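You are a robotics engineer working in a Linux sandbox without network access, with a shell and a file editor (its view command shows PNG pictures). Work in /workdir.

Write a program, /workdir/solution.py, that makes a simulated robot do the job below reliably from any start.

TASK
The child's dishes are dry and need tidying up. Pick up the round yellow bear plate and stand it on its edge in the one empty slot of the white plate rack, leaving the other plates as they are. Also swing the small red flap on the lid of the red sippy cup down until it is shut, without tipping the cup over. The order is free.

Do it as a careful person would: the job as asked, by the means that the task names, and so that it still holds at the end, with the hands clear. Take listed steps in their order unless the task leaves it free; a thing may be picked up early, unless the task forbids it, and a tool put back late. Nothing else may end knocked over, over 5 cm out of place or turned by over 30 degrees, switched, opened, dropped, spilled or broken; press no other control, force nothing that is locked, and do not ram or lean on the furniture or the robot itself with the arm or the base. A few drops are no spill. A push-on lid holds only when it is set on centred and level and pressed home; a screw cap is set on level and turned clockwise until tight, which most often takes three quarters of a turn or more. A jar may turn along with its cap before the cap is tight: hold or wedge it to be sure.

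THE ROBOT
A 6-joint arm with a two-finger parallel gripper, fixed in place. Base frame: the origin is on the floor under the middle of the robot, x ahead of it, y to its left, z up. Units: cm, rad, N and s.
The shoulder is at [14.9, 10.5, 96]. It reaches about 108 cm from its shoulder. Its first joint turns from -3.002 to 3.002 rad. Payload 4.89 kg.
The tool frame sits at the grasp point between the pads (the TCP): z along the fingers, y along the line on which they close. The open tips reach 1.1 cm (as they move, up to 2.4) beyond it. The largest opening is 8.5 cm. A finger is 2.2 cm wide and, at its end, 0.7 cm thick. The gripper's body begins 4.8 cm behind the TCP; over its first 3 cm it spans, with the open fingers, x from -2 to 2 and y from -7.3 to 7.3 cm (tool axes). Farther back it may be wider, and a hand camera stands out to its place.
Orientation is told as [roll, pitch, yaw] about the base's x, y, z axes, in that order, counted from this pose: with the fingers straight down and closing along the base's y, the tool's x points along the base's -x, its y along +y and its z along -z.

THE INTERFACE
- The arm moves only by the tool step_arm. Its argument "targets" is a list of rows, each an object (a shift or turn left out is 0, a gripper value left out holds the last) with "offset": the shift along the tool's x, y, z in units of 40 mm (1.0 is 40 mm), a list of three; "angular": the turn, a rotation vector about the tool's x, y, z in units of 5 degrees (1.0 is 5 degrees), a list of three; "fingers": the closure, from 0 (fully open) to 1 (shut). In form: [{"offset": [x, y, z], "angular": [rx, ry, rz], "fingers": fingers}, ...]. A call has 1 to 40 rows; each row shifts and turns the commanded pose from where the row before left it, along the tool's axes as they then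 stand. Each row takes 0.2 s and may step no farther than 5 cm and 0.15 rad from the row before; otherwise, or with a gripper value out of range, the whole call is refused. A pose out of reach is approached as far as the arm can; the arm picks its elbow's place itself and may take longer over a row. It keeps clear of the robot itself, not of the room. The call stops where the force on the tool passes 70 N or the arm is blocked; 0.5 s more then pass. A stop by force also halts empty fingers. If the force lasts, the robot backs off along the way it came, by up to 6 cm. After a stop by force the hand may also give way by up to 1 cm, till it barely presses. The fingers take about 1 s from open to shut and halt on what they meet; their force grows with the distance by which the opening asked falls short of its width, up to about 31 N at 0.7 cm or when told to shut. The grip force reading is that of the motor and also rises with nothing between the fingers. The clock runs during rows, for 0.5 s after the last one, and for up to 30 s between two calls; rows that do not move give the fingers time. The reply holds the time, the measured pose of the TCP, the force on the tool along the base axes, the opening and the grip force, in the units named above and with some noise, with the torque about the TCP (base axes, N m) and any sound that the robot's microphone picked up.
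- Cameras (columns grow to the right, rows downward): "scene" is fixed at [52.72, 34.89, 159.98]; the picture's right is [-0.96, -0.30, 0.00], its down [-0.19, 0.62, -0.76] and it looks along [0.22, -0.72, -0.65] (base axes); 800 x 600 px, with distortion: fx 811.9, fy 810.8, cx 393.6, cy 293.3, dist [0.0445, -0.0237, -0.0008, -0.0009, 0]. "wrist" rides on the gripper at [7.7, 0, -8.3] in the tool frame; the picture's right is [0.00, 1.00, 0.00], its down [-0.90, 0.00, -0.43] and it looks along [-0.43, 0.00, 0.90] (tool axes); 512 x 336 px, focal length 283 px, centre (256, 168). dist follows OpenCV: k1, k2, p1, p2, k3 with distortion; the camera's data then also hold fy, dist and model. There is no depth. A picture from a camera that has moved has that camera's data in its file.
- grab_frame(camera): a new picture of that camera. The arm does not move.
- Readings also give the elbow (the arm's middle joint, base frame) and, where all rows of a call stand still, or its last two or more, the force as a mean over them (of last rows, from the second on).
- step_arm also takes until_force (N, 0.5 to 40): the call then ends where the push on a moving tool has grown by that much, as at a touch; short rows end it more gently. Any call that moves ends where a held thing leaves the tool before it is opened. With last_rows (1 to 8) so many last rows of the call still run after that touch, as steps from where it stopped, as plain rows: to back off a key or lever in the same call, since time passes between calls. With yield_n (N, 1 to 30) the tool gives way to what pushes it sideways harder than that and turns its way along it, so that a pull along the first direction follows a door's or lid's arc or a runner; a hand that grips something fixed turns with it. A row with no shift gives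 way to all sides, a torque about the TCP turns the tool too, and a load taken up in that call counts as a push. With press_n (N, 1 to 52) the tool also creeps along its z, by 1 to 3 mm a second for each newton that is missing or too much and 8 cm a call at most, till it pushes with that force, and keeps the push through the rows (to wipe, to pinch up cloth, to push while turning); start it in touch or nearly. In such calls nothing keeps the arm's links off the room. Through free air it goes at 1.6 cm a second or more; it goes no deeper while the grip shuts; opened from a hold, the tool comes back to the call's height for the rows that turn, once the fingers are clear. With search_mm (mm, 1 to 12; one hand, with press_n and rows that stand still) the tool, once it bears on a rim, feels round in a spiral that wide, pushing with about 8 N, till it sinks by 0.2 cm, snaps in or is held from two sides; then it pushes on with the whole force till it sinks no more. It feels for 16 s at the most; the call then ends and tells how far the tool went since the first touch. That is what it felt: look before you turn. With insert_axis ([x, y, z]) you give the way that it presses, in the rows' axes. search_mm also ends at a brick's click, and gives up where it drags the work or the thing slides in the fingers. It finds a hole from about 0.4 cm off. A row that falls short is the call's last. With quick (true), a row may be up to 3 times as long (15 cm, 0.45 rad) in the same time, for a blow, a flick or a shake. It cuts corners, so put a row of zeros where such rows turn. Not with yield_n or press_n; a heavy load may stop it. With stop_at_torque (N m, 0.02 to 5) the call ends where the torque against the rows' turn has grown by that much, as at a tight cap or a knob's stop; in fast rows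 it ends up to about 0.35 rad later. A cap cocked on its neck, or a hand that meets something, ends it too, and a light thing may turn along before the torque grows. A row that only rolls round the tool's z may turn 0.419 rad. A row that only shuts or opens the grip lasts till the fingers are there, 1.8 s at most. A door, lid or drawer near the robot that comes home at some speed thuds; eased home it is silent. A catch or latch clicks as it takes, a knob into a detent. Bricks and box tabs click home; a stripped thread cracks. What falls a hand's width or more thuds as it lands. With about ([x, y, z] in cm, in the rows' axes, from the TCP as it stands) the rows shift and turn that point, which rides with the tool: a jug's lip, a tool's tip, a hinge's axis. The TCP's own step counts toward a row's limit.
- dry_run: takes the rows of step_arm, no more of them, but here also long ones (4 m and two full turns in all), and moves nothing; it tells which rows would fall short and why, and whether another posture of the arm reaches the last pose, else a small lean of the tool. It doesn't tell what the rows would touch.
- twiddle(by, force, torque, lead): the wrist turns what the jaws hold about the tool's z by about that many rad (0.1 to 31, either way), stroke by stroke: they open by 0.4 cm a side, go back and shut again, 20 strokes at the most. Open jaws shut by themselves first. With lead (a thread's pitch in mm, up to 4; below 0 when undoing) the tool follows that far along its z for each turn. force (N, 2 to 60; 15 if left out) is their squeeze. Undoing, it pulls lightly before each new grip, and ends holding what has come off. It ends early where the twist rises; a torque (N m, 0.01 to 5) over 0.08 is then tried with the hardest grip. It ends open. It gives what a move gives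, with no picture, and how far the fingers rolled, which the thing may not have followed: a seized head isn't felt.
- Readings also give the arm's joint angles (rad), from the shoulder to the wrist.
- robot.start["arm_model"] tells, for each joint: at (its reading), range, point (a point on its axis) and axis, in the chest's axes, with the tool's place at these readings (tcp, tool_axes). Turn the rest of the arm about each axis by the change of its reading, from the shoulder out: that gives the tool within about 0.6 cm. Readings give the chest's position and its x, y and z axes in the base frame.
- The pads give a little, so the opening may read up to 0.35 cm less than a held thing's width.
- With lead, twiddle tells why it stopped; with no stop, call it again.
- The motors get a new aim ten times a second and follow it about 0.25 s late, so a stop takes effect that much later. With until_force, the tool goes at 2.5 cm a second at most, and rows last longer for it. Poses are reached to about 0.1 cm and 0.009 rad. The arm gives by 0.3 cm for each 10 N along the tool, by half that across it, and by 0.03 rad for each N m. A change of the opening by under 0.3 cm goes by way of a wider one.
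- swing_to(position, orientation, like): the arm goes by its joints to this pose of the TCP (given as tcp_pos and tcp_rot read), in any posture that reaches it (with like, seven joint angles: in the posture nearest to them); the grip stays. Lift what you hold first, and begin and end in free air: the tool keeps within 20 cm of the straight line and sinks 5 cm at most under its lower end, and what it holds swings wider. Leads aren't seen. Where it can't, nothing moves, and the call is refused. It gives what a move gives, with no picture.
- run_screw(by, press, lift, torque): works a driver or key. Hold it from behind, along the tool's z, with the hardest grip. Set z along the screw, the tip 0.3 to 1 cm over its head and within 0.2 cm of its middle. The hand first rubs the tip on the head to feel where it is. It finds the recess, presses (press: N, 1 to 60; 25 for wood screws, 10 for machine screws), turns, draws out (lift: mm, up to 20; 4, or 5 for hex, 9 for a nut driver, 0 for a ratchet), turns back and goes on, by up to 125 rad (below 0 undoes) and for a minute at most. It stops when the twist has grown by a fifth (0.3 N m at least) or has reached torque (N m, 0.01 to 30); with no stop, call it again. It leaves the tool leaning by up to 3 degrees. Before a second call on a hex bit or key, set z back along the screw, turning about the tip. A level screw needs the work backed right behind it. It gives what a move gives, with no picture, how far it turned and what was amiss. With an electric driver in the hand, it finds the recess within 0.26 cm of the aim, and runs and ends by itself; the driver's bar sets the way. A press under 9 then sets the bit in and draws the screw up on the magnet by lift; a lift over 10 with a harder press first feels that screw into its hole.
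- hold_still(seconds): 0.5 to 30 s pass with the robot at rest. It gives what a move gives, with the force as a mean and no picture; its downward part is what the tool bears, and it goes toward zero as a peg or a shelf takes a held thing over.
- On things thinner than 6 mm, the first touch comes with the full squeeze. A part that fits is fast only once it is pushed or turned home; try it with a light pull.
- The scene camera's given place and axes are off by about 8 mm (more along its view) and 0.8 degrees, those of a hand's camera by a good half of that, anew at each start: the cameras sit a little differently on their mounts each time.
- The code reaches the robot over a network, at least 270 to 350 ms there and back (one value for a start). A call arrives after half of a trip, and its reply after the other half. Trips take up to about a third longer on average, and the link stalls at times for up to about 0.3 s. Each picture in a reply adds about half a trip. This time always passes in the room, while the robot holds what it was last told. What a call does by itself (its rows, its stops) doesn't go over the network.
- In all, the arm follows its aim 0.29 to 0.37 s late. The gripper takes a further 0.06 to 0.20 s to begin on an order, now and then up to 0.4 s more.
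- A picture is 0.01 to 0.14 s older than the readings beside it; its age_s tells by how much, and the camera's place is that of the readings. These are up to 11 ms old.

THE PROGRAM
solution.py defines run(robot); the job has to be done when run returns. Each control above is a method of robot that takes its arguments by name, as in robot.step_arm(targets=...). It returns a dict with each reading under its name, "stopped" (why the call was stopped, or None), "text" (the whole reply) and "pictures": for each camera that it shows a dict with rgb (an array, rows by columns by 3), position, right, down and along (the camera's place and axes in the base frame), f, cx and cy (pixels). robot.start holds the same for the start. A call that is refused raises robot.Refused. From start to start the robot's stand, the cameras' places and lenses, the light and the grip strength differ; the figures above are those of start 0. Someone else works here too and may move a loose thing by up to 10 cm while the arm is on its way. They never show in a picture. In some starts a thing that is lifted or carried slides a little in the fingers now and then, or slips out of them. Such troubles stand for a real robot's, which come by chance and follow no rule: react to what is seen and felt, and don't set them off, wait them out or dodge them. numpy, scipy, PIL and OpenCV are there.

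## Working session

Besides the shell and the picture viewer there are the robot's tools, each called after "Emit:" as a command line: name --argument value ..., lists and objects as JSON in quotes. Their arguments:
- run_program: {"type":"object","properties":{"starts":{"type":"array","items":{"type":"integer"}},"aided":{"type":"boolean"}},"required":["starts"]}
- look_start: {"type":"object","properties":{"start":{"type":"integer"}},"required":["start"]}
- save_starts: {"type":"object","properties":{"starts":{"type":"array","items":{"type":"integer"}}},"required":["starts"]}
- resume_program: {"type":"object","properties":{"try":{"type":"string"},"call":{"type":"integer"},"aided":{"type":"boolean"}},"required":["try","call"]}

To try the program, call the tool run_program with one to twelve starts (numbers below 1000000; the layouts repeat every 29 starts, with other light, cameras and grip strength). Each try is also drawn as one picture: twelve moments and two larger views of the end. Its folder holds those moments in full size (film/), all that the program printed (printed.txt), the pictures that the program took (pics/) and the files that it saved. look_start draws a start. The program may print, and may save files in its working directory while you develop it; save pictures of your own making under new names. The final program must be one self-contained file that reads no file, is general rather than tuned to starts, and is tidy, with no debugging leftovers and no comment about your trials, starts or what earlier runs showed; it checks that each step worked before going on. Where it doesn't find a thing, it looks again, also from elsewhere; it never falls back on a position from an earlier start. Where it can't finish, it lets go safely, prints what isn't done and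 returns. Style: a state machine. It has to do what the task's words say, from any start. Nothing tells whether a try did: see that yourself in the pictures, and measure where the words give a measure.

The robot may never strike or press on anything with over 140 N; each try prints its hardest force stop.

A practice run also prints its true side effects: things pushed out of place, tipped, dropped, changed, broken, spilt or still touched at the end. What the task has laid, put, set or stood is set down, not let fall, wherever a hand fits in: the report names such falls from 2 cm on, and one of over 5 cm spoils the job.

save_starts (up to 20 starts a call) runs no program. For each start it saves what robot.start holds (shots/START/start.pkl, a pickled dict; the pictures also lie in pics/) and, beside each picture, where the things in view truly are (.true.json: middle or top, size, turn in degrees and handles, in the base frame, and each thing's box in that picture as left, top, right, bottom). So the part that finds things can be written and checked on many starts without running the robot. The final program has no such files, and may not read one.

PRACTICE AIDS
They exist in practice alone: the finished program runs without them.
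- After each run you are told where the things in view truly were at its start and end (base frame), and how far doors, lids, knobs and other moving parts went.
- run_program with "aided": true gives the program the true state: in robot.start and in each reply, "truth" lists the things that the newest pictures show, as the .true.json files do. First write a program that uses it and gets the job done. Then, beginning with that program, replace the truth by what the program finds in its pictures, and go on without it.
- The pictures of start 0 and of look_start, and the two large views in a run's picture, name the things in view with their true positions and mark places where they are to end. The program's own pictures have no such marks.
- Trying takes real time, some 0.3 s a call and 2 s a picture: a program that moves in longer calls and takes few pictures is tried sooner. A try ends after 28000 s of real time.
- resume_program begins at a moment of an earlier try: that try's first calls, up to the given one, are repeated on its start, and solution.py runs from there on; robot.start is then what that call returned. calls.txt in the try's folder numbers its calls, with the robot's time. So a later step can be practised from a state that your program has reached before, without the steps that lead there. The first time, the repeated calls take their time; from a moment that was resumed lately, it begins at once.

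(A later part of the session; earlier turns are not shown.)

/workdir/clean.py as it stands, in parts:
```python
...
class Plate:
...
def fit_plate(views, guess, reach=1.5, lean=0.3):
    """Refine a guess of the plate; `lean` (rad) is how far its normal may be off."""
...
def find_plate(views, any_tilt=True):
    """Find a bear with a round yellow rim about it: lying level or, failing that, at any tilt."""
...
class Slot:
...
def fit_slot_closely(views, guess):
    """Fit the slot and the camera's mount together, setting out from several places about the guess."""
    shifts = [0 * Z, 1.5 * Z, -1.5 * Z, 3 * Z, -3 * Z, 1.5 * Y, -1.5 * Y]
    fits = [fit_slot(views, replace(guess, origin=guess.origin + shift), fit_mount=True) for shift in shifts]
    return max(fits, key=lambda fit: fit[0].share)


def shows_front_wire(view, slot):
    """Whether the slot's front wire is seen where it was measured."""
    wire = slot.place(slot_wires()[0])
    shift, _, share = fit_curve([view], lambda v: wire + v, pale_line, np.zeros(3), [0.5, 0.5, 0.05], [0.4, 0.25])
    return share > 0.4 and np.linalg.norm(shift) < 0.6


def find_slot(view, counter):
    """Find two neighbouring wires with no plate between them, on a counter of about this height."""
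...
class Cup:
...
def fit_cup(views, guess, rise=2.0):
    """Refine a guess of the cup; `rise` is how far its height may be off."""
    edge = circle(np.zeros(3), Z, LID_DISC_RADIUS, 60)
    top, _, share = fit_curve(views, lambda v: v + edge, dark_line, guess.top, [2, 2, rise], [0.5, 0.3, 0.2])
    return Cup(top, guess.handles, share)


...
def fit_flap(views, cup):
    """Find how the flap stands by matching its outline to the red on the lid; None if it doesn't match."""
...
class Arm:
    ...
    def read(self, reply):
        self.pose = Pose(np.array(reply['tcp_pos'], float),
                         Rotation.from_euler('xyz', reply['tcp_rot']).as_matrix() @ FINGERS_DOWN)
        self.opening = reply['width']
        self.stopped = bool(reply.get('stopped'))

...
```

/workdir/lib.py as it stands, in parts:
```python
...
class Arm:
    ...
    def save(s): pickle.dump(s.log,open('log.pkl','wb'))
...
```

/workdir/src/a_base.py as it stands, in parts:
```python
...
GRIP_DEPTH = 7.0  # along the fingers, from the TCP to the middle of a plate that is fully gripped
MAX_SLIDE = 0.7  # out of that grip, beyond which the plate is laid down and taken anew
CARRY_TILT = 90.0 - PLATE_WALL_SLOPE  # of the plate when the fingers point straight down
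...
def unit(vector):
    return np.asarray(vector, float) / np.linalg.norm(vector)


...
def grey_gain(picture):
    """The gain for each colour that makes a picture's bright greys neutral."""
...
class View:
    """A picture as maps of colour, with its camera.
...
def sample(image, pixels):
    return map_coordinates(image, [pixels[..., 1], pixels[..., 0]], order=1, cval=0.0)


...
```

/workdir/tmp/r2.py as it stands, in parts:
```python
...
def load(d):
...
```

```bash
cd /workdir && sed -i 's/^MAX_SLIDE = 0.7 /MAX_SLIDE = 0.6 /' src/a_base.py && ./build.sh final && awk 'length>120{print FILENAME": "FNR}' solution.py; python -m pyflakes solution.py 2>&1 | head; python - <<'EOF'
import ast,re,collections
s=open('/workdir/solution.py').read(); t=ast.parse(s)
names=set()
for n in ast.walk(t):
    if isinstance(n,(ast.FunctionDef,ast.ClassDef)): names.add(n.name)
for n in t.body:
    if isinstance(n,ast.Assign):
        for x in ast.walk(n.targets[0]):
            if isinstance(x,ast.Name): names.add(x.id)
    if isinstance(n,(ast.Import,ast.ImportFrom)):
        for a in n.names: names.add(a.asname or a.name)
print('used once:',[n for n in names if len(re.findall(r'\b'+n+r'\b',s,re.I))<2])
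print(len(s.splitlines()),'lines')
EOF
cat > tmp/fuzz.py <<'EOF'
import pickle,glob,random,traceback,warnings,collections,time,sys
exec(open('/workdir/clean.py').read())
rng=np.random.default_rng(int(sys.argv[1])); random.seed(int(sys.argv[1]))
P=[]
for d in random.sample(glob.glob('/workdir/runs/03[245]_start*'),4):
    P+=[p for s,r in pickle.load(open(d+'/log.pkl','rb')) for p in r.get('pictures',{}).values()]
W=[p for p in P if p['rgb'].shape[0]==336]
err=collections.Counter(); t0=time.time(); n=0
while time.time()-t0<200:
    n+=1
    def mk():
        p=dict(random.choice(W)); k=rng.random()
        if k<.5: p['rgb']=random.choice(W)['rgb']
        elif k<.6: p['rgb']=np.full_like(p['rgb'],rng.choice([0,128,255]))
        elif k<.7: p['rgb']=rng.integers(0,255,p['rgb'].shape).astype('uint8')
        elif k<.8: p['rgb']=p['rgb'][...,rng.permutation(3)]
        return View(p,grey_gain(p),np.zeros(6))
    v=[mk(),mk()]
    slot=Slot(np.array([74.7,-35.9,88.])+rng.normal(0,5,3),rng.normal(0,20)); cup=Cup(np.array([76.8,-2.6,98.7])+rng.normal(0,4,3))
    pl=Plate(np.array([82,-16,98.])+rng.normal(0,8,3),unit(rng.normal(0,1,3)))
    for name,f in dict(find_plate=lambda:find_plate(v),fit_plate=lambda:fit_plate(v,pl,2.0),find_slot=lambda:find_slot(v[0],88.),close=lambda:fit_slot_closely(v,slot),wire=lambda:shows_front_wire(v[0],slot),
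        find_cup=lambda:find_cup(v,np.arange(72.,104,2)),fit_cup=lambda:fit_cup(v,cup),flap=lambda:fit_flap(v,cup)).items():
        t=time.process_time()
        try: f()
        except Exception as e: err[name,type(e).__name__,str(e)[:60]]+=1
        if time.process_time()-t>15: err[name,'slow']+=1
print(n,dict(err))
EOF
for i in 1 2 3; do OMP_NUM_THREADS=1 timeout 500 python tmp/fuzz.py $i 2>&1 | tail -3 | cut -c1-600 & done; wait
```

```text
python3.13: No module named pyflakes
used once: []
1165 lines
54 {}
57 {}
50 {}
```

```bash
cd /workdir && cp solution.py tmp/final_v5.py && rm -rf src_v5 && cp -r src src_v5 && cmp solution.py clean.py && grep -nE "open\(|pickle|truth|import os" solution.py
```

```text
(no output)
```

Emit:
run_program --starts '[2000,2001,2002,2003,2004,2005,2006,2007,2008,2009,2010,2011]'

```text
start 2000: the program ran to its end; ended at 130 s after 61 calls; force stops 0; side effects: none; picture: runs/037_start2000/film.png
truly, at the start (base frame, cm): 
truly, at the end (base frame, cm): yellow bear plate middle [70.2, -30.9, 98.8], turned 91.0 degrees; front plate rack slot top [69.7, -30.9, 89.7], turned -90.0 degrees; sippy cup flap middle [70.2, 2.3, 99.3], turned to -0.0 degrees (shut 0.0, open 120.0); sippy cup lid middle [71.8, 2.4, 95.1], turned -86.0 degrees; red sippy cup middle [71.8, 2.4, 93.2], turned -86.0 degrees; tap spout middle [88.5, 19.2, 116.5], turned to 0.0 degrees (shut -35.0, open 75.0); drying rack rod middle [77.3, 6.4, 88.4], turned to -0.0 degrees (shut -60.0, open 75.0); drying rack rod middle [77.3, 4.6, 88.4], turned to -0.0 degrees (shut -60.0, open 75.0); drying rack rod middle [77.3, 8.3, 88.4], turned to -0.0 degrees (shut -60.0, open 75.0); drying rack rod middle [77.3, 2.7, 88.4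], turned to 0.0 degrees (shut -60.0, open 75.0); drying rack rod middle [77.3, 10.1, 88.4], turned to -0.0 degrees (shut -60.0, open 75.0); drying rack rod middle [77.3, 0.9, 88.4], turned to 0.0 degrees (shut -60.0, open 75.0); drying rack rod middle [77.3, -1.0, 88.4], turned to -0.0 degrees (shut -60.0, open 75.0); drying rack rod middle [77.3, -2.9, 88.4], turned to 0.0 degrees (shut -60.0, open 75.0); drying rack rod middle [77.3, -4.7, 88.4], turned to -0.0 degrees (shut -60.0, open 75.0); roll-up drying rack middle [77.3, -6.6, 88.4], turned -90.0 degrees
truly, parts that move: sippy cup flap turns from 0 (shut) to 120 (open) degrees: 110 at the start, -0 to 110 on the way, -0 at the end; drying rack rod turns from -60 (shut) to 75 (open) degrees: 0 at the start, 0 to 0 on the way, 0 at the end; drying rack rod turns from -60 (shut) to 75 (open) degrees: -0 at the start, -0 to -0 on the way, -0 at the end; drying rack rod turns from -60 (shut) to 75 (open) degrees: -0 at the start, -0 to -0 on the way, -0 at the end; drying rack rod turns from -60 (shut) to 75 (open) degrees: 0 at the start, 0 to 0 on the way, 0 at the end; drying rack rod turns from -60 (shut) to 75 (open) degrees: 0 at the start, 0 to 0 on the way, 0 at the end; drying rack rod turns from -60 (shut) to 75 (open) degrees: 0 at the start, 0 to 0 on the way, -0 at the end; drying rack rod turns from -60 (shut) to 75 (open) degrees: -0 at the start, -0 to -0 on the way, 0 at the end
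Done: the yellow plate stands in the rack and the sippy cup's flap is shut.

start 2001: the program ran to its end; ended at 136 s after 61 calls; force stops 0; side effects: none; picture: runs/037_start2001/film.png
truly, at the start (base frame, cm): yellow bear plate middle [89.0, -16.0, 89.9], turned -90.0 degrees; sippy cup flap middle [76.6, -2.6, 100.1], turned to 110.0 degrees (shut 0.0, open 120.0)
truly, at the end (base frame, cm): yellow bear plate middle [75.0, -35.9, 98.8], turned 90.0 degrees; front plate rack slot top [74.7, -35.9, 89.7], turned -90.0 degrees; sippy cup flap middle [75.2, -2.8, 99.3], turned to -0.0 degrees (shut 0.0, open 120.0); sippy cup lid middle [76.8, -2.6, 95.1], turned -86.0 degrees; red sippy cup middle [76.8, -2.6, 93.2], turned -86.0 degrees; tap spout middle [93.5, 14.1, 116.5], turned to 0.0 degrees (shut -35.0, open 75.0); drying rack rod middle [82.3, 1.4, 88.4], turned to 0.0 degrees (shut -60.0, open 75.0); drying rack rod middle [82.3, -0.4, 88.4], turned to -0.0 degrees (shut -60.0, open 75.0); drying rack rod middle [82.3, 3.3, 88.4], turned to -0.0 degrees (shut -60.0, open 75.0); drying rack rod middle [82.3, -2.3, 88.4], turned to 0.0 degrees (shut -60.0, open 75.0); drying rack rod middle [82.3, 5.1, 88.4], turned to -0.0 degrees (shut -60.0, open 75.0); drying rack rod middle [82.3, -4.2, 88.4], turned to 0.0 degrees (shut -60.0, open 75.0); drying rack rod middle [82.3, -6.0, 88.4], turned to -0.0 degrees (shut -60.0, open 75.0); drying rack rod middle [82.3, -7.9, 88.4], turned to 0.0 degrees (shut -60.0, open 75.0); drying rack rod middle [82.3, -9.7, 88.4], turned to -0.0 degrees (shut -60.0, open 75.0); roll-up drying rack middle [82.3, -11.6, 88.4], turned -90.0 degrees
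truly, parts that move: sippy cup flap turns from 0 (shut) to 120 (open) degrees: 110 at the start, -0 to 110 on the way, -0 at the end; drying rack rod turns from -60 (shut) to 75 (open) degrees: -0 at the start, -0 to -0 on the way, -0 at the end; drying rack rod turns from -60 (shut) to 75 (open) degrees: 0 at the start, 0 to 0 on the way, 0 at the end; drying rack rod turns from -60 (shut) to 75 (open) degrees: 0 at the start, 0 to 0 on the way, -0 at the end; drying rack rod turns from -60 (shut) to 75 (open) degrees: -0 at the start, -0 to -0 on the way, 0 at the end; drying rack rod turns from -60 (shut) to 75 (open) degrees: -0 at the start, -0 to -0 on the way, -0 at the end; drying rack rod turns from -60 (shut) to 75 (open) degrees: 0 at the start, 0 to 0 on the way, -0 at the end; drying rack rod turns from -60 (shut) to 75 (open) degrees: 0 at the start, 0 to 0 on the way, 0 at the end
Done: the yellow plate stands in the rack and the sippy cup's flap is shut.

start 2002: the program ran to its end; ended at 134 s after 61 calls; force stops 0; side effects: none; picture: runs/037_start2002/film.png
truly, at the start (base frame, cm): yellow bear plate middle [94.0, -11.0, 89.9], turned -90.0 degrees; front plate rack slot top [79.7, -30.9, 89.7], turned -90.0 degrees; sippy cup flap middle [81.6, 2.4, 100.1], turned to 110.0 degrees (shut 0.0, open 120.0)
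truly, at the end (base frame, cm): yellow bear plate middle [80.2, -30.9, 98.8], turned 90.0 degrees; front plate rack slot top [79.7, -30.9, 89.7], turned -90.0 degrees; sippy cup flap middle [80.2, 2.3, 99.3], turned to -0.0 degrees (shut 0.0, open 120.0); sippy cup lid middle [81.8, 2.4, 95.1], turned -86.0 degrees; red sippy cup middle [81.8, 2.4, 93.2], turned -86.0 degrees; tap spout middle [98.5, 19.2, 116.5], turned to 0.0 degrees (shut -35.0, open 75.0); drying rack rod middle [87.3, 6.4, 88.4], turned to -0.0 degrees (shut -60.0, open 75.0); drying rack rod middle [87.3, 4.6, 88.4], turned to -0.0 degrees (shut -60.0, open 75.0); drying rack rod middle [87.3, 8.3, 88.4], turned to 0.0 degrees (shut -60.0, open 75.0); drying rack rod middle [87.3, 2.7, 88.4], turned to 0.0 degrees (shut -60.0, open 75.0); drying rack rod middle [87.3, 10.1, 88.4], turned to -0.0 degrees (shut -60.0, open 75.0); drying rack rod middle [87.3, 0.9, 88.4], turned to -0.0 degrees (shut -60.0, open 75.0); drying rack rod middle [87.3, -1.0, 88.4], turned to -0.0 degrees (shut -60.0, open 75.0); drying rack rod middle [87.3, -2.9, 88.4], turned to 0.0 degrees (shut -60.0, open 75.0); drying rack rod middle [87.3, -4.7, 88.4], turned to -0.0 degrees (shut -60.0, open 75.0); roll-up drying rack middle [87.3, -6.6, 88.4], turned -90.0 degrees
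truly, parts that move: sippy cup flap turns from 0 (shut) to 120 (open) degrees: 110 at the start, -0 to 110 on the way, -0 at the end; middle clip jaw turns from 0 (shut) to 28 (open) degrees: -0 at the start, -0 to -0 on the way, -0 at the end; tap spout turns from -35 (shut) to 75 (open) degrees: 0 at the start, 0 to 0 on the way, 0 at the end; drying rack rod turns from -60 (shut) to 75 (open) degrees: 0 at the start, 0 to 0 on the way, 0 at the end; drying rack rod turns from -60 (shut) to 75 (open) degrees: -0 at the start, -0 to -0 on the way, -0 at the end; drying rack rod turns from -60 (shut) to 75 (open) degrees: -0 at the start, -0 to -0 on the way, -0 at the end; drying rack rod turns from -60 (shut) to 75 (open) degrees: 0 at the start, 0 to 0 on the way, 0 at the end; drying rack rod turns from -60 (shut) to 75 (open) degrees: 0 at the start, 0 to 0 on the way, 0 at the end
Done: the yellow plate stands in the rack and the sippy cup's flap is shut.

start 2003: the program ran to its end; ended at 132 s after 61 calls; force stops 0; side effects: none; picture: runs/037_start2003/film.png
truly, at the start (base frame, cm): yellow bear plate middle [84.0, -11.0, 89.9], turned -90.0 degrees; front plate rack slot top [69.7, -30.9, 89.7], turned -90.0 degrees; sippy cup flap middle [71.6, 2.4, 100.1], turned to 110.0 degrees (shut 0.0, open 120.0); sippy cup lid middle [71.8, 2.4, 95.1], turned -86.0 degrees; red sippy cup middle [71.8, 2.4, 93.2], turned -86.0 degrees; brown eared plate middle [74.3, -31.1, 99.0], turned -90.0 degrees; drying rack rod middle [77.3, -8.4, 88.4], turned to -0.0 degrees (shut -60.0, open 75.0); drying rack rod middle [77.3, -10.3, 88.4], turned to 0.0 degrees (shut -60.0, open 75.0); roll-up drying rack middle [77.3, -6.6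, 88.4], turned -90.0 degrees; drying rack rod middle [77.3, -12.2, 88.4], turned to -0.0 degrees (shut -60.0, open 75.0); drying rack rod middle [77.3, -4.7, 88.4], turned to 0.0 degrees (shut -60.0, open 75.0); drying rack rod middle [77.3, -14.0, 88.4], turned to 0.0 degrees (shut -60.0, open 75.0); drying rack rod middle [77.3, -2.9, 88.4], turned to 0.0 degrees (shut -60.0, open 75.0); drying rack rod middle [77.3, -15.9, 88.4], turned to -0.0 degrees (shut -60.0, open 75.0); blue rimmed plate middle [78.5, -30.9, 98.2], turned -90.0 degrees; drying rack rod middle [77.3, -1.0, 88.4], turned to -0.0 degrees (shut -60.0, open 75.0)
truly, at the end (base frame, cm): yellow bear plate middle [70.1, -30.9, 98.8], turned 90.0 degrees; front plate rack slot top [69.7, -30.9, 89.7], turned -90.0 degrees; sippy cup flap middle [70.2, 2.2, 99.3], turned to -0.0 degrees (shut 0.0, open 120.0); sippy cup lid middle [71.8, 2.4, 95.1], turned -86.0 degrees; red sippy cup middle [71.8, 2.4, 93.2], turned -86.0 degrees; drying rack rod middle [77.3, 6.4, 88.4], turned to 0.0 degrees (shut -60.0, open 75.0); drying rack rod middle [77.3, 4.6, 88.4], turned to -0.0 degrees (shut -60.0, open 75.0); drying rack rod middle [77.3, 8.3, 88.4], turned to -0.0 degrees (shut -60.0, open 75.0); drying rack rod middle [77.3, 2.7, 88.4], turned to 0.0 degrees (shut -60.0, open 75.0); drying rack rod middle [77.3, 10.1, 88.4], turned to 0.0 degrees (shut -60.0, open 75.0); drying rack rod middle [77.3, 0.8, 88.4], turned to 0.0 degrees (shut -60.0, open 75.0); drying rack rod middle [77.3, -1.0, 88.4], turned to -0.0 degrees (shut -60.0, open 75.0); drying rack rod middle [77.3, -2.9, 88.4], turned to 0.0 degrees (shut -60.0, open 75.0); drying rack rod middle [77.3, -4.7, 88.4], turned to -0.0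 degrees (shut -60.0, open 75.0); roll-up drying rack middle [77.3, -6.6, 88.4], turned -90.0 degrees; drying rack rod middle [77.3, -8.4, 88.4], turned to 0.0 degrees (shut -60.0, open 75.0)
truly, parts that move: sippy cup flap turns from 0 (shut) to 120 (open) degrees: 110 at the start, -0 to 110 on the way, -0 at the end; drying rack rod turns from -60 (shut) to 75 (open) degrees: -0 at the start, -0 to -0 on the way, 0 at the end; drying rack rod turns from -60 (shut) to 75 (open) degrees: 0 at the start, 0 to 0 on the way, 0 at the end; drying rack rod turns from -60 (shut) to 75 (open) degrees: -0 at the start, -0 to -0 on the way, -0 at the end; drying rack rod turns from -60 (shut) to 75 (open) degrees: 0 at the start, 0 to 0 on the way, -0 at the end; drying rack rod turns from -60 (shut) to 75 (open) degrees: 0 at the start, 0 to 0 on the way, 0 at the end; drying rack rod turns from -60 (shut) to 75 (open) degrees: 0 at the start, 0 to 0 on the way, 0 at the end; drying rack rod turns from -60 (shut) to 75 (open) degrees: -0 at the start, -0 to -0 on the way, -0 at the end
Done: the yellow plate stands in the rack and the sippy cup's flap is shut.

start 2004: the program ran to its end; ended at 132 s after 61 calls; force stops 0; side effects: none; picture: runs/037_start2004/film.png
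truly, at the start (base frame, cm): yellow bear plate middle [89.0, -16.0, 89.9], turned -90.0 degrees; front plate rack slot top [74.7, -35.9, 89.7], turned -90.0 degrees; sippy cup flap middle [76.6, -2.6, 100.1], turned to 110.0 degrees (shut 0.0, open 120.0); sippy cup lid middle [76.8, -2.6, 95.1], turned -86.0 degrees; red sippy cup middle [76.8, -2.6, 93.2], turned -86.0 degrees; tap spout middle [93.5, 14.2, 116.5], turned to 0.0 degrees (shut -35.0, open 75.0); drying rack rod middle [82.3, 3.3, 88.4], turned to -0.0 degrees (shut -60.0, open 75.0); drying rack rod middle [82.3, 1.4, 88.4], turned to 0.0 degrees (shut -60.0, open 75.0); drying rack rod middle [82.3, 5.1, 88.4], turned to 0.0 degrees (shut -60.0, open 75.0); drying rack rod middle [82.3, -0.4, 88.4], turned to 0.0 degrees (shut -60.0, open 75.0); drying rack rod middle [82.3, -2.3, 88.4], turned to -0.0 degrees (shut -60.0, open 75.0); drying rack rod middle [82.3, -4.1, 88.4], turned to 0.0 degrees (shut -60.0, open 75.0); drying rack rod middle [82.3, -6.0, 88.4], turned to -0.0 degrees (shut -60.0, open 75.0); drying rack rod middle [82.3, -7.9, 88.4], turned to 0.0 degrees (shut -60.0, open 75.0); drying rack rod middle [82.3, -9.7, 88.4], turned to 0.0 degrees (shut -60.0, open 75.0); roll-up drying rack middle [82.3, -11.6, 88.4], turned -90.0 degrees
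truly, at the end (base frame, cm): yellow bear plate middle [75.1, -35.9, 98.8], turned 90.0 degrees; front plate rack slot top [74.7, -35.9, 89.7], turned -90.0 degrees; sippy cup flap middle [75.2, -2.7, 99.3], turned to -0.0 degrees (shut 0.0, open 120.0); sippy cup lid middle [76.8, -2.6, 95.1], turned -86.0 degrees; red sippy cup middle [76.8, -2.6, 93.2], turned -86.0 degrees; tap spout middle [93.5, 14.2, 116.5], turned to 0.0 degrees (shut -35.0, open 75.0); drying rack rod middle [82.3, 1.4, 88.4], turned to 0.0 degrees (shut -60.0, open 75.0); drying rack rod middle [82.3, -0.4, 88.4], turned to -0.0 degrees (shut -60.0, open 75.0); drying rack rod middle [82.3, 3.3, 88.4], turned to -0.0 degrees (shut -60.0, open 75.0); drying rack rod middle [82.3, -2.3, 88.4], turned to -0.0 degrees (shut -60.0, open 75.0); drying rack rod middle [82.3, 5.1, 88.4], turned to 0.0 degrees (shut -60.0, open 75.0); drying rack rod middle [82.3, -4.1, 88.4], turned to 0.0 degrees (shut -60.0, open 75.0); drying rack rod middle [82.3, -6.0, 88.4], turned to -0.0 degrees (shut -60.0, open 75.0); drying rack rod middle [82.3, -7.9, 88.4], turned to 0.0 degrees (shut -60.0, open 75.0); drying rack rod middle [82.3, -9.7, 88.4], turned to -0.0 degrees (shut -60.0, open 75.0); roll-up drying rack middle [82.3, -11.6, 88.4], turned -90.0 degrees
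truly, parts that move: sippy cup flap turns from 0 (shut) to 120 (open) degrees: 110 at the start, -0 to 110 on the way, -0 at the end; tap spout turns from -35 (shut) to 75 (open) degrees: 0 at the start, 0 to 0 on the way, 0 at the end; drying rack rod turns from -60 (shut) to 75 (open) degrees: -0 at the start, -0 to -0 on the way, -0 at the end; drying rack rod turns from -60 (shut) to 75 (open) degrees: 0 at the start, 0 to 0 on the way, 0 at the end; drying rack rod turns from -60 (shut) to 75 (open) degrees: 0 at the start, 0 to 0 on the way, 0 at the end; drying rack rod turns from -60 (shut) to 75 (open) degrees: 0 at the start, 0 to 0 on the way, -0 at the end; drying rack rod turns from -60 (shut) to 75 (open) degrees: -0 at the start, -0 to -0 on the way, -0 at the end; drying rack rod turns from -60 (shut) to 75 (open) degrees: 0 at the start, 0 to 0 on the way, 0 at the end
Done: the yellow plate stands in the rack and the sippy cup's flap is shut.

start 2005: the program ran to its end; ended at 126 s after 61 calls; force stops 0; side effects: none; picture: runs/037_start2005/film.png
truly, at the start (base frame, cm): yellow bear plate middle [94.0, -11.0, 89.9], turned -90.0 degrees; front plate rack slot top [79.7, -30.9, 89.7], turned -90.0 degrees; sippy cup flap middle [81.6, 2.4, 100.1], turned to 110.0 degrees (shut 0.0, open 120.0); sippy cup lid middle [81.8, 2.4, 95.1], turned -86.0 degrees; red sippy cup middle [81.8, 2.4, 93.2], turned -86.0 degrees
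truly, at the end (base frame, cm): yellow bear plate middle [80.1, -30.9, 98.8], turned 91.0 degrees; front plate rack slot top [79.7, -30.9, 89.7], turned -90.0 degrees; sippy cup flap middle [80.2, 2.2, 99.3], turned to -0.0 degrees (shut 0.0, open 120.0); sippy cup lid middle [81.8, 2.4, 95.1], turned -86.0 degrees; red sippy cup middle [81.8, 2.4, 93.2], turned -86.0 degrees; drying rack rod middle [87.3, 6.4, 88.4], turned to 0.0 degrees (shut -60.0, open 75.0); drying rack rod middle [87.3, 4.6, 88.4], turned to -0.0 degrees (shut -60.0, open 75.0); drying rack rod middle [87.3, 8.3, 88.4], turned to -0.0 degrees (shut -60.0, open 75.0); drying rack rod middle [87.3, 2.7, 88.4], turned to 0.0 degrees (shut -60.0, open 75.0); drying rack rod middle [87.3, 10.1, 88.4], turned to 0.0 degrees (shut -60.0, open 75.0); drying rack rod middle [87.3, 0.8, 88.4], turned to -0.0 degrees (shut -60.0, open 75.0); drying rack rod middle [87.3, -1.0, 88.4], turned to -0.0 degrees (shut -60.0, open 75.0); drying rack rod middle [87.3, -2.9, 88.4], turned to 0.0 degrees (shut -60.0, open 75.0); drying rack rod middle [87.3, -4.7, 88.4], turned to -0.0 degrees (shut -60.0, open 75.0); roll-up drying rack middle [87.3, -6.6, 88.4], turned -90.0 degrees; drying rack rod middle [87.3, -8.4, 88.4], turned to -0.0 degrees (shut -60.0, open 75.0)
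truly, parts that move: sippy cup flap turns from 0 (shut) to 120 (open) degrees: 110 at the start, -0 to 110 on the way, -0 at the end; drying rack rod turns from -60 (shut) to 75 (open) degrees: -0 at the start, -0 to -0 on the way, -0 at the end; drying rack rod turns from -60 (shut) to 75 (open) degrees: 0 at the start, 0 to 0 on the way, 0 at the end; drying rack rod turns from -60 (shut) to 75 (open) degrees: 0 at the start, 0 to 0 on the way, 0 at the end; drying rack rod turns from -60 (shut) to 75 (open) degrees: -0 at the start, -0 to -0 on the way, -0 at the end; drying rack rod turns from -60 (shut) to 75 (open) degrees: 0 at the start, 0 to 0 on the way, -0 at the end; drying rack rod turns from -60 (shut) to 75 (open) degrees: 0 at the start, 0 to 0 on the way, 0 at the end; drying rack rod turns from -60 (shut) to 75 (open) degrees: -0 at the start, -0 to -0 on the way, 0 at the end
Done: the yellow plate stands in the rack and the sippy cup's flap is shut.

start 2006: the program ran to its end; ended at 130 s after 61 calls; force stops 0; side effects: none; picture: runs/037_start2006/film.png
truly, at the start (base frame, cm): 
truly, at the end (base frame, cm): yellow bear plate middle [70.2, -30.9, 98.8], turned 90.0 degrees; front plate rack slot top [69.7, -30.9, 89.7], turned -90.0 degrees; sippy cup flap middle [70.2, 2.2, 99.3], turned to -0.0 degrees (shut 0.0, open 120.0); sippy cup lid middle [71.8, 2.4, 95.1], turned -86.0 degrees; red sippy cup middle [71.8, 2.4, 93.2], turned -86.0 degrees; tap spout middle [88.5, 19.1, 116.5], turned to 0.0 degrees (shut -35.0, open 75.0); drying rack rod middle [77.3, 6.4, 88.4], turned to 0.0 degrees (shut -60.0, open 75.0); drying rack rod middle [77.3, 4.6, 88.4], turned to -0.0 degrees (shut -60.0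, open 75.0); drying rack rod middle [77.3, 8.3, 88.4], turned to -0.0 degrees (shut -60.0, open 75.0); drying rack rod middle [77.3, 2.7, 88.4], turned to 0.0 degrees (shut -60.0, open 75.0); drying rack rod middle [77.3, 10.1, 88.4], turned to 0.0 degrees (shut -60.0, open 75.0); drying rack rod middle [77.3, 0.8, 88.4], turned to -0.0 degrees (shut -60.0, open 75.0); drying rack rod middle [77.3, -1.0, 88.4], turned to -0.0 degrees (shut -60.0, open 75.0); drying rack rod middle [77.3, -2.9, 88.4], turned to 0.0 degrees (shut -60.0, open 75.0); drying rack rod middle [77.3, -4.7, 88.4], turned to -0.0 degrees (shut -60.0, open 75.0); roll-up drying rack middle [77.3, -6.6, 88.4], turned -90.0 degrees
truly, parts that move: sippy cup flap turns from 0 (shut) to 120 (open) degrees: 110 at the start, -0 to 110 on the way, -0 at the end; middle clip jaw turns from 0 (shut) to 28 (open) degrees: -0 at the start, -0 to -0 on the way, -0 at the end; drying rack rod turns from -60 (shut) to 75 (open) degrees: 0 at the start, 0 to 0 on the way, 0 at the end; drying rack rod turns from -60 (shut) to 75 (open) degrees: -0 at the start, -0 to -0 on the way, 0 at the end; drying rack rod turns from -60 (shut) to 75 (open) degrees: -0 at the start, -0 to -0 on the way, -0 at the end; drying rack rod turns from -60 (shut) to 75 (open) degrees: -0 at the start, -0 to -0 on the way, -0 at the end; drying rack rod turns from -60 (shut) to 75 (open) degrees: 0 at the start, 0 to 0 on the way, 0 at the end; drying rack rod turns from -60 (shut) to 75 (open) degrees: 0 at the start, 0 to 0 on the way, -0 at the end
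Done: the yellow plate stands in the rack and the sippy cup's flap is shut.

start 2007: the program ran to its end; ended at 133 s after 61 calls; force stops 0; side effects: none; picture: runs/037_start2007/film.png
truly, at the start (base frame, cm): yellow bear plate middle [89.0, -16.0, 89.9], turned -90.0 degrees; front plate rack slot top [74.7, -35.9, 89.7], turned -90.0 degrees; sippy cup flap middle [76.6, -2.6, 100.1], turned to 110.0 degrees (shut 0.0, open 120.0); sippy cup lid middle [76.8, -2.6, 95.1], turned -86.0 degrees; red sippy cup middle [76.8, -2.6, 93.2], turned -86.0 degrees
truly, at the end (base frame, cm): yellow bear plate middle [75.2, -35.9, 98.8], turned 90.0 degrees; front plate rack slot top [74.7, -35.9, 89.7], turned -90.0 degrees; sippy cup flap middle [75.2, -2.7, 99.3], turned to -0.0 degrees (shut 0.0, open 120.0); sippy cup lid middle [76.8, -2.6, 95.1], turned -86.0 degrees; red sippy cup middle [76.8, -2.6, 93.2], turned -86.0 degrees; tap spout middle [93.5, 14.2, 116.5], turned to 0.0 degrees (shut -35.0, open 75.0); drying rack rod middle [82.3, 1.4, 88.4], turned to -0.0 degrees (shut -60.0, open 75.0); drying rack rod middle [82.3, -0.4, 88.4], turned to 0.0 degrees (shut -60.0, open 75.0); drying rack rod middle [82.3, 3.3, 88.4], turned to 0.0 degrees (shut -60.0, open 75.0); drying rack rod middle [82.3, -2.3, 88.4], turned to -0.0 degrees (shut -60.0, open 75.0); drying rack rod middle [82.3, 5.1, 88.4], turned to 0.0 degrees (shut -60.0, open 75.0); drying rack rod middle [82.3, -4.1, 88.4], turned to -0.0 degrees (shut -60.0, open 75.0); drying rack rod middle [82.3, -6.0, 88.4], turned to 0.0 degrees (shut -60.0, open 75.0); drying rack rod middle [82.3, -7.9, 88.4], turned to -0.0 degrees (shut -60.0, open 75.0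); drying rack rod middle [82.3, -9.7, 88.4], turned to 0.0 degrees (shut -60.0, open 75.0); roll-up drying rack middle [82.3, -11.6, 88.4], turned -90.0 degrees
truly, parts that move: sippy cup flap turns from 0 (shut) to 120 (open) degrees: 110 at the start, -0 to 110 on the way, -0 at the end; tap spout turns from -35 (shut) to 75 (open) degrees: 0 at the start, 0 to 0 on the way, 0 at the end; drying rack rod turns from -60 (shut) to 75 (open) degrees: 0 at the start, 0 to 0 on the way, 0 at the end; drying rack rod turns from -60 (shut) to 75 (open) degrees: -0 at the start, -0 to -0 on the way, -0 at the end; drying rack rod turns from -60 (shut) to 75 (open) degrees: -0 at the start, -0 to -0 on the way, -0 at the end; drying rack rod turns from -60 (shut) to 75 (open) degrees: 0 at the start, 0 to 0 on the way, 0 at the end; drying rack rod turns from -60 (shut) to 75 (open) degrees: 0 at the start, 0 to 0 on the way, 0 at the end; drying rack rod turns from -60 (shut) to 75 (open) degrees: 0 at the start, 0 to 0 on the way, -0 at the end
Done: the yellow plate stands in the rack and the sippy cup's flap is shut.

start 2008: the program ran to its end; ended at 126 s after 61 calls; force stops 0; side effects: none; picture: runs/037_start2008/film.png
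truly, at the start (base frame, cm): yellow bear plate middle [94.0, -11.0, 89.9], turned -90.0 degrees; front plate rack slot top [79.7, -30.9, 89.7], turned -90.0 degrees; sippy cup flap middle [81.6, 2.4, 100.1], turned to 110.0 degrees (shut 0.0, open 120.0); sippy cup lid middle [81.8, 2.4, 95.1], turned -86.0 degrees; red sippy cup middle [81.8, 2.4, 93.2], turned -86.0 degrees; tap spout middle [98.5, 19.1, 116.5], turned to 0.0 degrees (shut -35.0, open 75.0)
truly, at the end (base frame, cm): yellow bear plate middle [80.2, -30.9, 98.8], turned 90.0 degrees; front plate rack slot top [79.7, -30.9, 89.7], turned -90.0 degrees; sippy cup flap middle [80.2, 2.2, 99.3], turned to -0.0 degrees (shut 0.0, open 120.0); sippy cup lid middle [81.8, 2.4, 95.1], turned -86.0 degrees; red sippy cup middle [81.8, 2.4, 93.2], turned -86.0 degrees; tap spout middle [98.5, 19.1, 116.5], turned to 0.0 degrees (shut -35.0, open 75.0); drying rack rod middle [87.3, 6.4, 88.4], turned to -0.0 degrees (shut -60.0, open 75.0); drying rack rod middle [87.3, 4.6, 88.4], turned to 0.0 degrees (shut -60.0, open 75.0); drying rack rod middle [87.3, 8.3, 88.4], turned to 0.0 degrees (shut -60.0, open 75.0); drying rack rod middle [87.3, 2.7, 88.4], turned to 0.0 degrees (shut -60.0, open 75.0); drying rack rod middle [87.3, 10.1, 88.4], turned to -0.0 degrees (shut -60.0, open 75.0); drying rack rod middle [87.3, 0.8, 88.4], turned to -0.0 degrees (shut -60.0, open 75.0); drying rack rod middle [87.3, -1.0, 88.4], turned to 0.0 degrees (shut -60.0, open 75.0); drying rack rod middle [87.3, -2.9, 88.4], turned to 0.0 degrees (shut -60.0, open 75.0); drying rack rod middle [87.3, -4.7, 88.4], turned to -0.0 degrees (shut -60.0, open 75.0); roll-up drying rack middle [87.3, -6.6, 88.4], turned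 -90.0 degrees
truly, parts that move: sippy cup flap turns from 0 (shut) to 120 (open) degrees: 110 at the start, -0 to 110 on the way, -0 at the end; tap spout turns from -35 (shut) to 75 (open) degrees: 0 at the start, 0 to 0 on the way, 0 at the end; drying rack rod turns from -60 (shut) to 75 (open) degrees: -0 at the start, -0 to -0 on the way, -0 at the end; drying rack rod turns from -60 (shut) to 75 (open) degrees: 0 at the start, 0 to 0 on the way, 0 at the end; drying rack rod turns from -60 (shut) to 75 (open) degrees: 0 at the start, 0 to 0.1 on the way, 0 at the end; drying rack rod turns from -60 (shut) to 75 (open) degrees: -0 at the start, -0 to -0 on the way, -0 at the end; drying rack rod turns from -60 (shut) to 75 (open) degrees: 0 at the start, 0 to 0 on the way, -0 at the end; drying rack rod turns from -60 (shut) to 75 (open) degrees: 0 at the start, 0 to 0 on the way, 0 at the end
Done: the yellow plate stands in the rack and the sippy cup's flap is shut.

start 2009: the program ran to its end; ended at 205 s after 96 calls; force stops 0; side effects: none; picture: runs/037_start2009/film.png
truly, at the start (base frame, cm): yellow bear plate middle [84.0, -11.0, 89.9], turned -90.0 degrees; front plate rack slot top [69.7, -30.9, 89.7], turned -90.0 degrees; sippy cup flap middle [71.6, 2.4, 100.1], turned to 110.0 degrees (shut 0.0, open 120.0); sippy cup lid middle [71.8, 2.4, 95.1], turned -86.0 degrees; red sippy cup middle [71.8, 2.4, 93.2], turned -86.0 degrees; brown eared plate middle [74.3, -31.1, 99.0], turned -90.0 degrees; roll-up drying rack middle [77.3, -6.6, 88.4], turned -90.0 degrees; drying rack rod middle [77.3, -4.7, 88.4], turned to 0.0 degrees (shut -60.0, open 75.0); drying rack rod middle [77.3, -8.4, 88.4], turned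 to -0.0 degrees (shut -60.0, open 75.0); drying rack rod middle [77.3, -2.9, 88.4], turned to 0.0 degrees (shut -60.0, open 75.0); drying rack rod middle [77.3, -10.3, 88.4], turned to 0.0 degrees (shut -60.0, open 75.0); drying rack rod middle [77.3, -1.0, 88.4], turned to -0.0 degrees (shut -60.0, open 75.0); drying rack rod middle [77.3, -12.2, 88.4], turned to -0.0 degrees (shut -60.0, open 75.0); drying rack rod middle [77.3, 0.8, 88.4], turned to 0.0 degrees (shut -60.0, open 75.0); drying rack rod middle [77.3, -14.0, 88.4], turned to 0.0 degrees (shut -60.0, open 75.0); drying rack rod middle [77.3, 2.7, 88.4], turned to -0.0 degrees (shut -60.0, open 75.0)
truly, at the end (base frame, cm): yellow bear plate middle [70.2, -30.9, 98.8], turned 90.0 degrees; front plate rack slot top [69.7, -30.9, 89.7], turned -90.0 degrees; sippy cup flap middle [70.2, 2.2, 99.3], turned to -0.0 degrees (shut 0.0, open 120.0); sippy cup lid middle [71.8, 2.4, 95.1], turned -86.0 degrees; red sippy cup middle [71.8, 2.4, 93.2], turned -86.0 degrees; drying rack rod middle [77.3, 6.4, 88.4], turned to -0.0 degrees (shut -60.0, open 75.0); drying rack rod middle [77.3, 4.6, 88.4], turned to -0.0 degrees (shut -60.0, open 75.0); drying rack rod middle [77.3, 8.3, 88.4], turned to 0.0 degrees (shut -60.0, open 75.0); drying rack rod middle [77.3, 2.7, 88.4], turned to 0.0 degrees (shut -60.0, open 75.0); drying rack rod middle [77.3, 10.1, 88.4], turned to -0.0 degrees (shut -60.0, open 75.0); drying rack rod middle [77.3, 0.8, 88.4], turned to -0.0 degrees (shut -60.0, open 75.0); drying rack rod middle [77.3, -1.0, 88.4], turned to -0.0 degrees (shut -60.0, open 75.0); drying rack rod middle [77.3, -2.9, 88.4], turned to 0.0 degrees (shut -60.0, open 75.0); drying rack rod middle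 [77.3, -4.7, 88.4], turned to -0.0 degrees (shut -60.0, open 75.0); roll-up drying rack middle [77.3, -6.6, 88.4], turned -90.0 degrees; drying rack rod middle [77.3, -8.4, 88.4], turned to 0.0 degrees (shut -60.0, open 75.0)
truly, parts that move: sippy cup flap turns from 0 (shut) to 120 (open) degrees: 110 at the start, -0 to 110.1 on the way, -0 at the end; drying rack rod turns from -60 (shut) to 75 (open) degrees: 0 at the start, 0 to 0.1 on the way, -0 at the end; drying rack rod turns from -60 (shut) to 75 (open) degrees: -0 at the start, -0 to -0 on the way, 0 at the end; drying rack rod turns from -60 (shut) to 75 (open) degrees: 0 at the start, -0.1 to 0 on the way, 0 at the end; drying rack rod turns from -60 (shut) to 75 (open) degrees: 0 at the start, 0 to 0 on the way, -0 at the end; drying rack rod turns from -60 (shut) to 75 (open) degrees: -0 at the start, -0 to -0 on the way, -0 at the end; drying rack rod turns from -60 (shut) to 75 (open) degrees: -0 at the start, -0 to -0 on the way, 0 at the end; drying rack rod turns from -60 (shut) to 75 (open) degrees: 0 at the start, 0 to 0 on the way, -0 at the end
The plate has slid in the fingers and is taken anew.
Done: the yellow plate stands in the rack and the sippy cup's flap is shut.

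start 2010: the program ran to its end; ended at 135 s after 61 calls; force stops 0; side effects: none; picture: runs/037_start2010/film.png
truly, at the start (base frame, cm): yellow bear plate middle [89.0, -16.0, 89.9], turned -90.0 degrees; front plate rack slot top [74.7, -35.9, 89.7], turned -90.0 degrees; sippy cup flap middle [76.6, -2.6, 100.1], turned to 110.0 degrees (shut 0.0, open 120.0); sippy cup lid middle [76.8, -2.6, 95.1], turned -86.0 degrees; red sippy cup middle [76.8, -2.6, 93.2], turned -86.0 degrees; brown eared plate middle [79.3, -36.1, 99.0], turned -90.0 degrees; drying rack rod middle [82.3, -9.7, 88.4], turned to 0.0 degrees (shut -60.0, open 75.0); drying rack rod middle [82.3, -7.9, 88.4], turned to 0.0 degrees (shut -60.0, open 75.0); roll-up drying rack middle [82.3, -11.6, 88.4], turned -90.0 degrees; drying rack rod middle [82.3, -6.0, 88.4], turned to -0.0 degrees (shut -60.0, open 75.0); drying rack rod middle [82.3, -13.4, 88.4], turned to -0.0 degrees (shut -60.0, open 75.0); drying rack rod middle [82.3, -4.2, 88.4], turned to 0.0 degrees (shut -60.0, open 75.0); drying rack rod middle [82.3, -15.3, 88.4], turned to 0.0 degrees (shut -60.0, open 75.0); drying rack rod middle [82.3, -2.3, 88.4], turned to -0.0 degrees (shut -60.0, open 75.0); drying rack rod middle [82.3, -17.2, 88.4], turned to -0.0 degrees (shut -60.0, open 75.0); drying rack rod middle [82.3, -0.4, 88.4], turned to 0.0 degrees (shut -60.0, open 75.0)
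truly, at the end (base frame, cm): yellow bear plate middle [75.2, -35.9, 98.8], turned 90.0 degrees; front plate rack slot top [74.7, -35.9, 89.7], turned -90.0 degrees; sippy cup flap middle [75.2, -2.8, 99.3], turned to -0.0 degrees (shut 0.0, open 120.0); sippy cup lid middle [76.8, -2.6, 95.1], turned -86.0 degrees; red sippy cup middle [76.8, -2.6, 93.2], turned -86.0 degrees; tap spout middle [93.5, 14.1, 116.5], turned to 0.0 degrees (shut -35.0, open 75.0); drying rack rod middle [82.3, 1.4, 88.4], turned to 0.0 degrees (shut -60.0, open 75.0); drying rack rod middle [82.3, -0.4, 88.4], turned to -0.0 degrees (shut -60.0, open 75.0); drying rack rod middle [82.3, 3.3, 88.4], turned to -0.0 degrees (shut -60.0, open 75.0); drying rack rod middle [82.3, -2.3, 88.4], turned to 0.0 degrees (shut -60.0, open 75.0); drying rack rod middle [82.3, 5.1, 88.4], turned to 0.0 degrees (shut -60.0, open 75.0); drying rack rod middle [82.3, -4.2, 88.4], turned to -0.0 degrees (shut -60.0, open 75.0); drying rack rod middle [82.3, -6.0, 88.4], turned to -0.0 degrees (shut -60.0, open 75.0); drying rack rod middle [82.3, -7.9, 88.4], turned to 0.0 degrees (shut -60.0, open 75.0); drying rack rod middle [82.3, -9.7, 88.4], turned to -0.0 degrees (shut -60.0, open 75.0); roll-up drying rack middle [82.3, -11.6, 88.4], turned -90.0 degrees
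truly, parts that move: sippy cup flap turns from 0 (shut) to 120 (open) degrees: 110 at the start, -0 to 110 on the way, -0 at the end; drying rack rod turns from -60 (shut) to 75 (open) degrees: 0 at the start, 0 to 0 on the way, -0 at the end; drying rack rod turns from -60 (shut) to 75 (open) degrees: 0 at the start, 0 to 0 on the way, 0 at the end; drying rack rod turns from -60 (shut) to 75 (open) degrees: -0 at the start, -0 to -0 on the way, -0 at the end; drying rack rod turns from -60 (shut) to 75 (open) degrees: -0 at the start, -0 to -0 on the way, -0 at the end; drying rack rod turns from -60 (shut) to 75 (open) degrees: 0 at the start, 0 to 0 on the way, -0 at the end; drying rack rod turns from -60 (shut) to 75 (open) degrees: 0 at the start, 0 to 0 on the way, 0 at the end; drying rack rod turns from -60 (shut) to 75 (open) degrees: -0 at the start, -0 to -0 on the way, 0 at the end
Done: the yellow plate stands in the rack and the sippy cup's flap is shut.

start 2011: the program ran to its end; ended at 133 s after 61 calls; force stops 0; side effects: none; picture: runs/037_start2011/film.png
truly, at the start (base frame, cm): yellow bear plate middle [94.0, -11.0, 89.9], turned -90.0 degrees; front plate rack slot top [79.7, -30.9, 89.7], turned -90.0 degrees; sippy cup flap middle [81.6, 2.4, 100.1], turned to 110.0 degrees (shut 0.0, open 120.0); sippy cup lid middle [81.8, 2.4, 95.1], turned -86.0 degrees; red sippy cup middle [81.8, 2.4, 93.2], turned -86.0 degrees
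truly, at the end (base frame, cm): yellow bear plate middle [80.2, -30.9, 98.9], turned 91.0 degrees; front plate rack slot top [79.7, -30.9, 89.7], turned -90.0 degrees; sippy cup flap middle [80.2, 2.2, 99.3], turned to -0.0 degrees (shut 0.0, open 120.0); sippy cup lid middle [81.8, 2.4, 95.1], turned -86.0 degrees; red sippy cup middle [81.8, 2.4, 93.2], turned -86.0 degrees; tap spout middle [98.5, 19.1, 116.5], turned to 0.0 degrees (shut -35.0, open 75.0); drying rack rod middle [87.3, 6.4, 88.4], turned to 0.0 degrees (shut -60.0, open 75.0); drying rack rod middle [87.3, 4.6, 88.4], turned to -0.0 degrees (shut -60.0, open 75.0); drying rack rod middle [87.3, 8.3, 88.4], turned to -0.0 degrees (shut -60.0, open 75.0); drying rack rod middle [87.3, 2.7, 88.4], turned to 0.0 degrees (shut -60.0, open 75.0); drying rack rod middle [87.3, 10.1, 88.4], turned to 0.0 degrees (shut -60.0, open 75.0); drying rack rod middle [87.3, 0.8, 88.4], turned to 0.0 degrees (shut -60.0, open 75.0); drying rack rod middle [87.3, -1.0, 88.4], turned to -0.0 degrees (shut -60.0, open 75.0); drying rack rod middle [87.3, -2.9, 88.4], turned to 0.0 degrees (shut -60.0, open 75.0); drying rack rod middle [87.3, -4.7, 88.4], turned to -0.0 degrees (shut -60.0, open 75.0); roll-up drying rack middle [87.3, -6.6, 88.4], turned -90.0 degrees
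truly, parts that move: sippy cup flap turns from 0 (shut) to 120 (open) degrees: 110 at the start, -0 to 110 on the way, -0 at the end; drying rack rod turns from -60 (shut) to 75 (open) degrees: 0 at the start, 0 to 0 on the way, 0 at the end; drying rack rod turns from -60 (shut) to 75 (open) degrees: -0 at the start, -0 to -0 on the way, -0 at the end; drying rack rod turns from -60 (shut) to 75 (open) degrees: -0 at the start, -0 to -0 on the way, -0 at the end; drying rack rod turns from -60 (shut) to 75 (open) degrees: 0 at the start, 0 to 0 on the way, 0 at the end; drying rack rod turns from -60 (shut) to 75 (open) degrees: 0 at the start, 0 to 0 on the way, 0 at the end; drying rack rod turns from -60 (shut) to 75 (open) degrees: 0 at the start, 0 to 0 on the way, -0 at the end; drying rack rod turns from -60 (shut) to 75 (open) degrees: -0 at the start, -0 to -0 on the way, -0 at the end
Done: the yellow plate stands in the rack and the sippy cup's flap is shut.
```

View /workdir/runs/037_start2009/film.png

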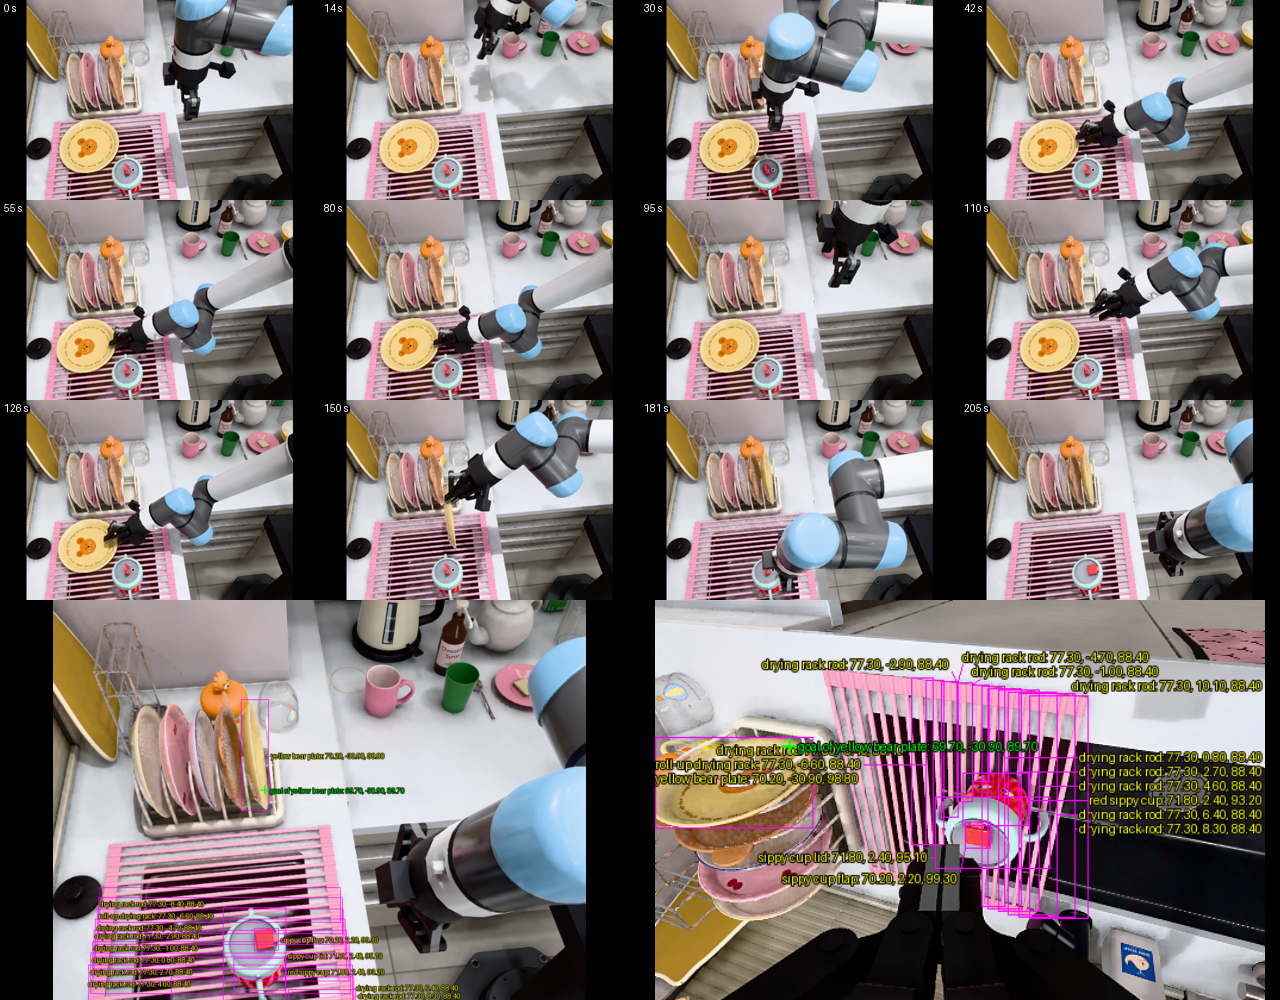

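```bash
cd /workdir && python - <<'EOF'
from PIL import Image, ImageDraw
import glob
D=sorted(glob.glob('runs/037_start*'))
sheet=Image.new('RGB',(1600,900))
for i,d in enumerate(D):
    im=Image.open(sorted(glob.glob(d+'/film/*.png'))[-1]).convert('RGB').resize((400,300))
    ImageDraw.Draw(im).text((4,4),d.split('start')[1],fill=(255,0,0))
    sheet.paste(im,(400*(i%4),300*(i//4)))
sheet.save('tmp/ends_037.png')
EOF
cmp solution.py runs/037_start2009/solution.py && echo same file; grep -nE "#" solution.py | grep -iE "start [0-9]|trial|run [0-9]|earlier|debug|todo"
```

```text
same file
```

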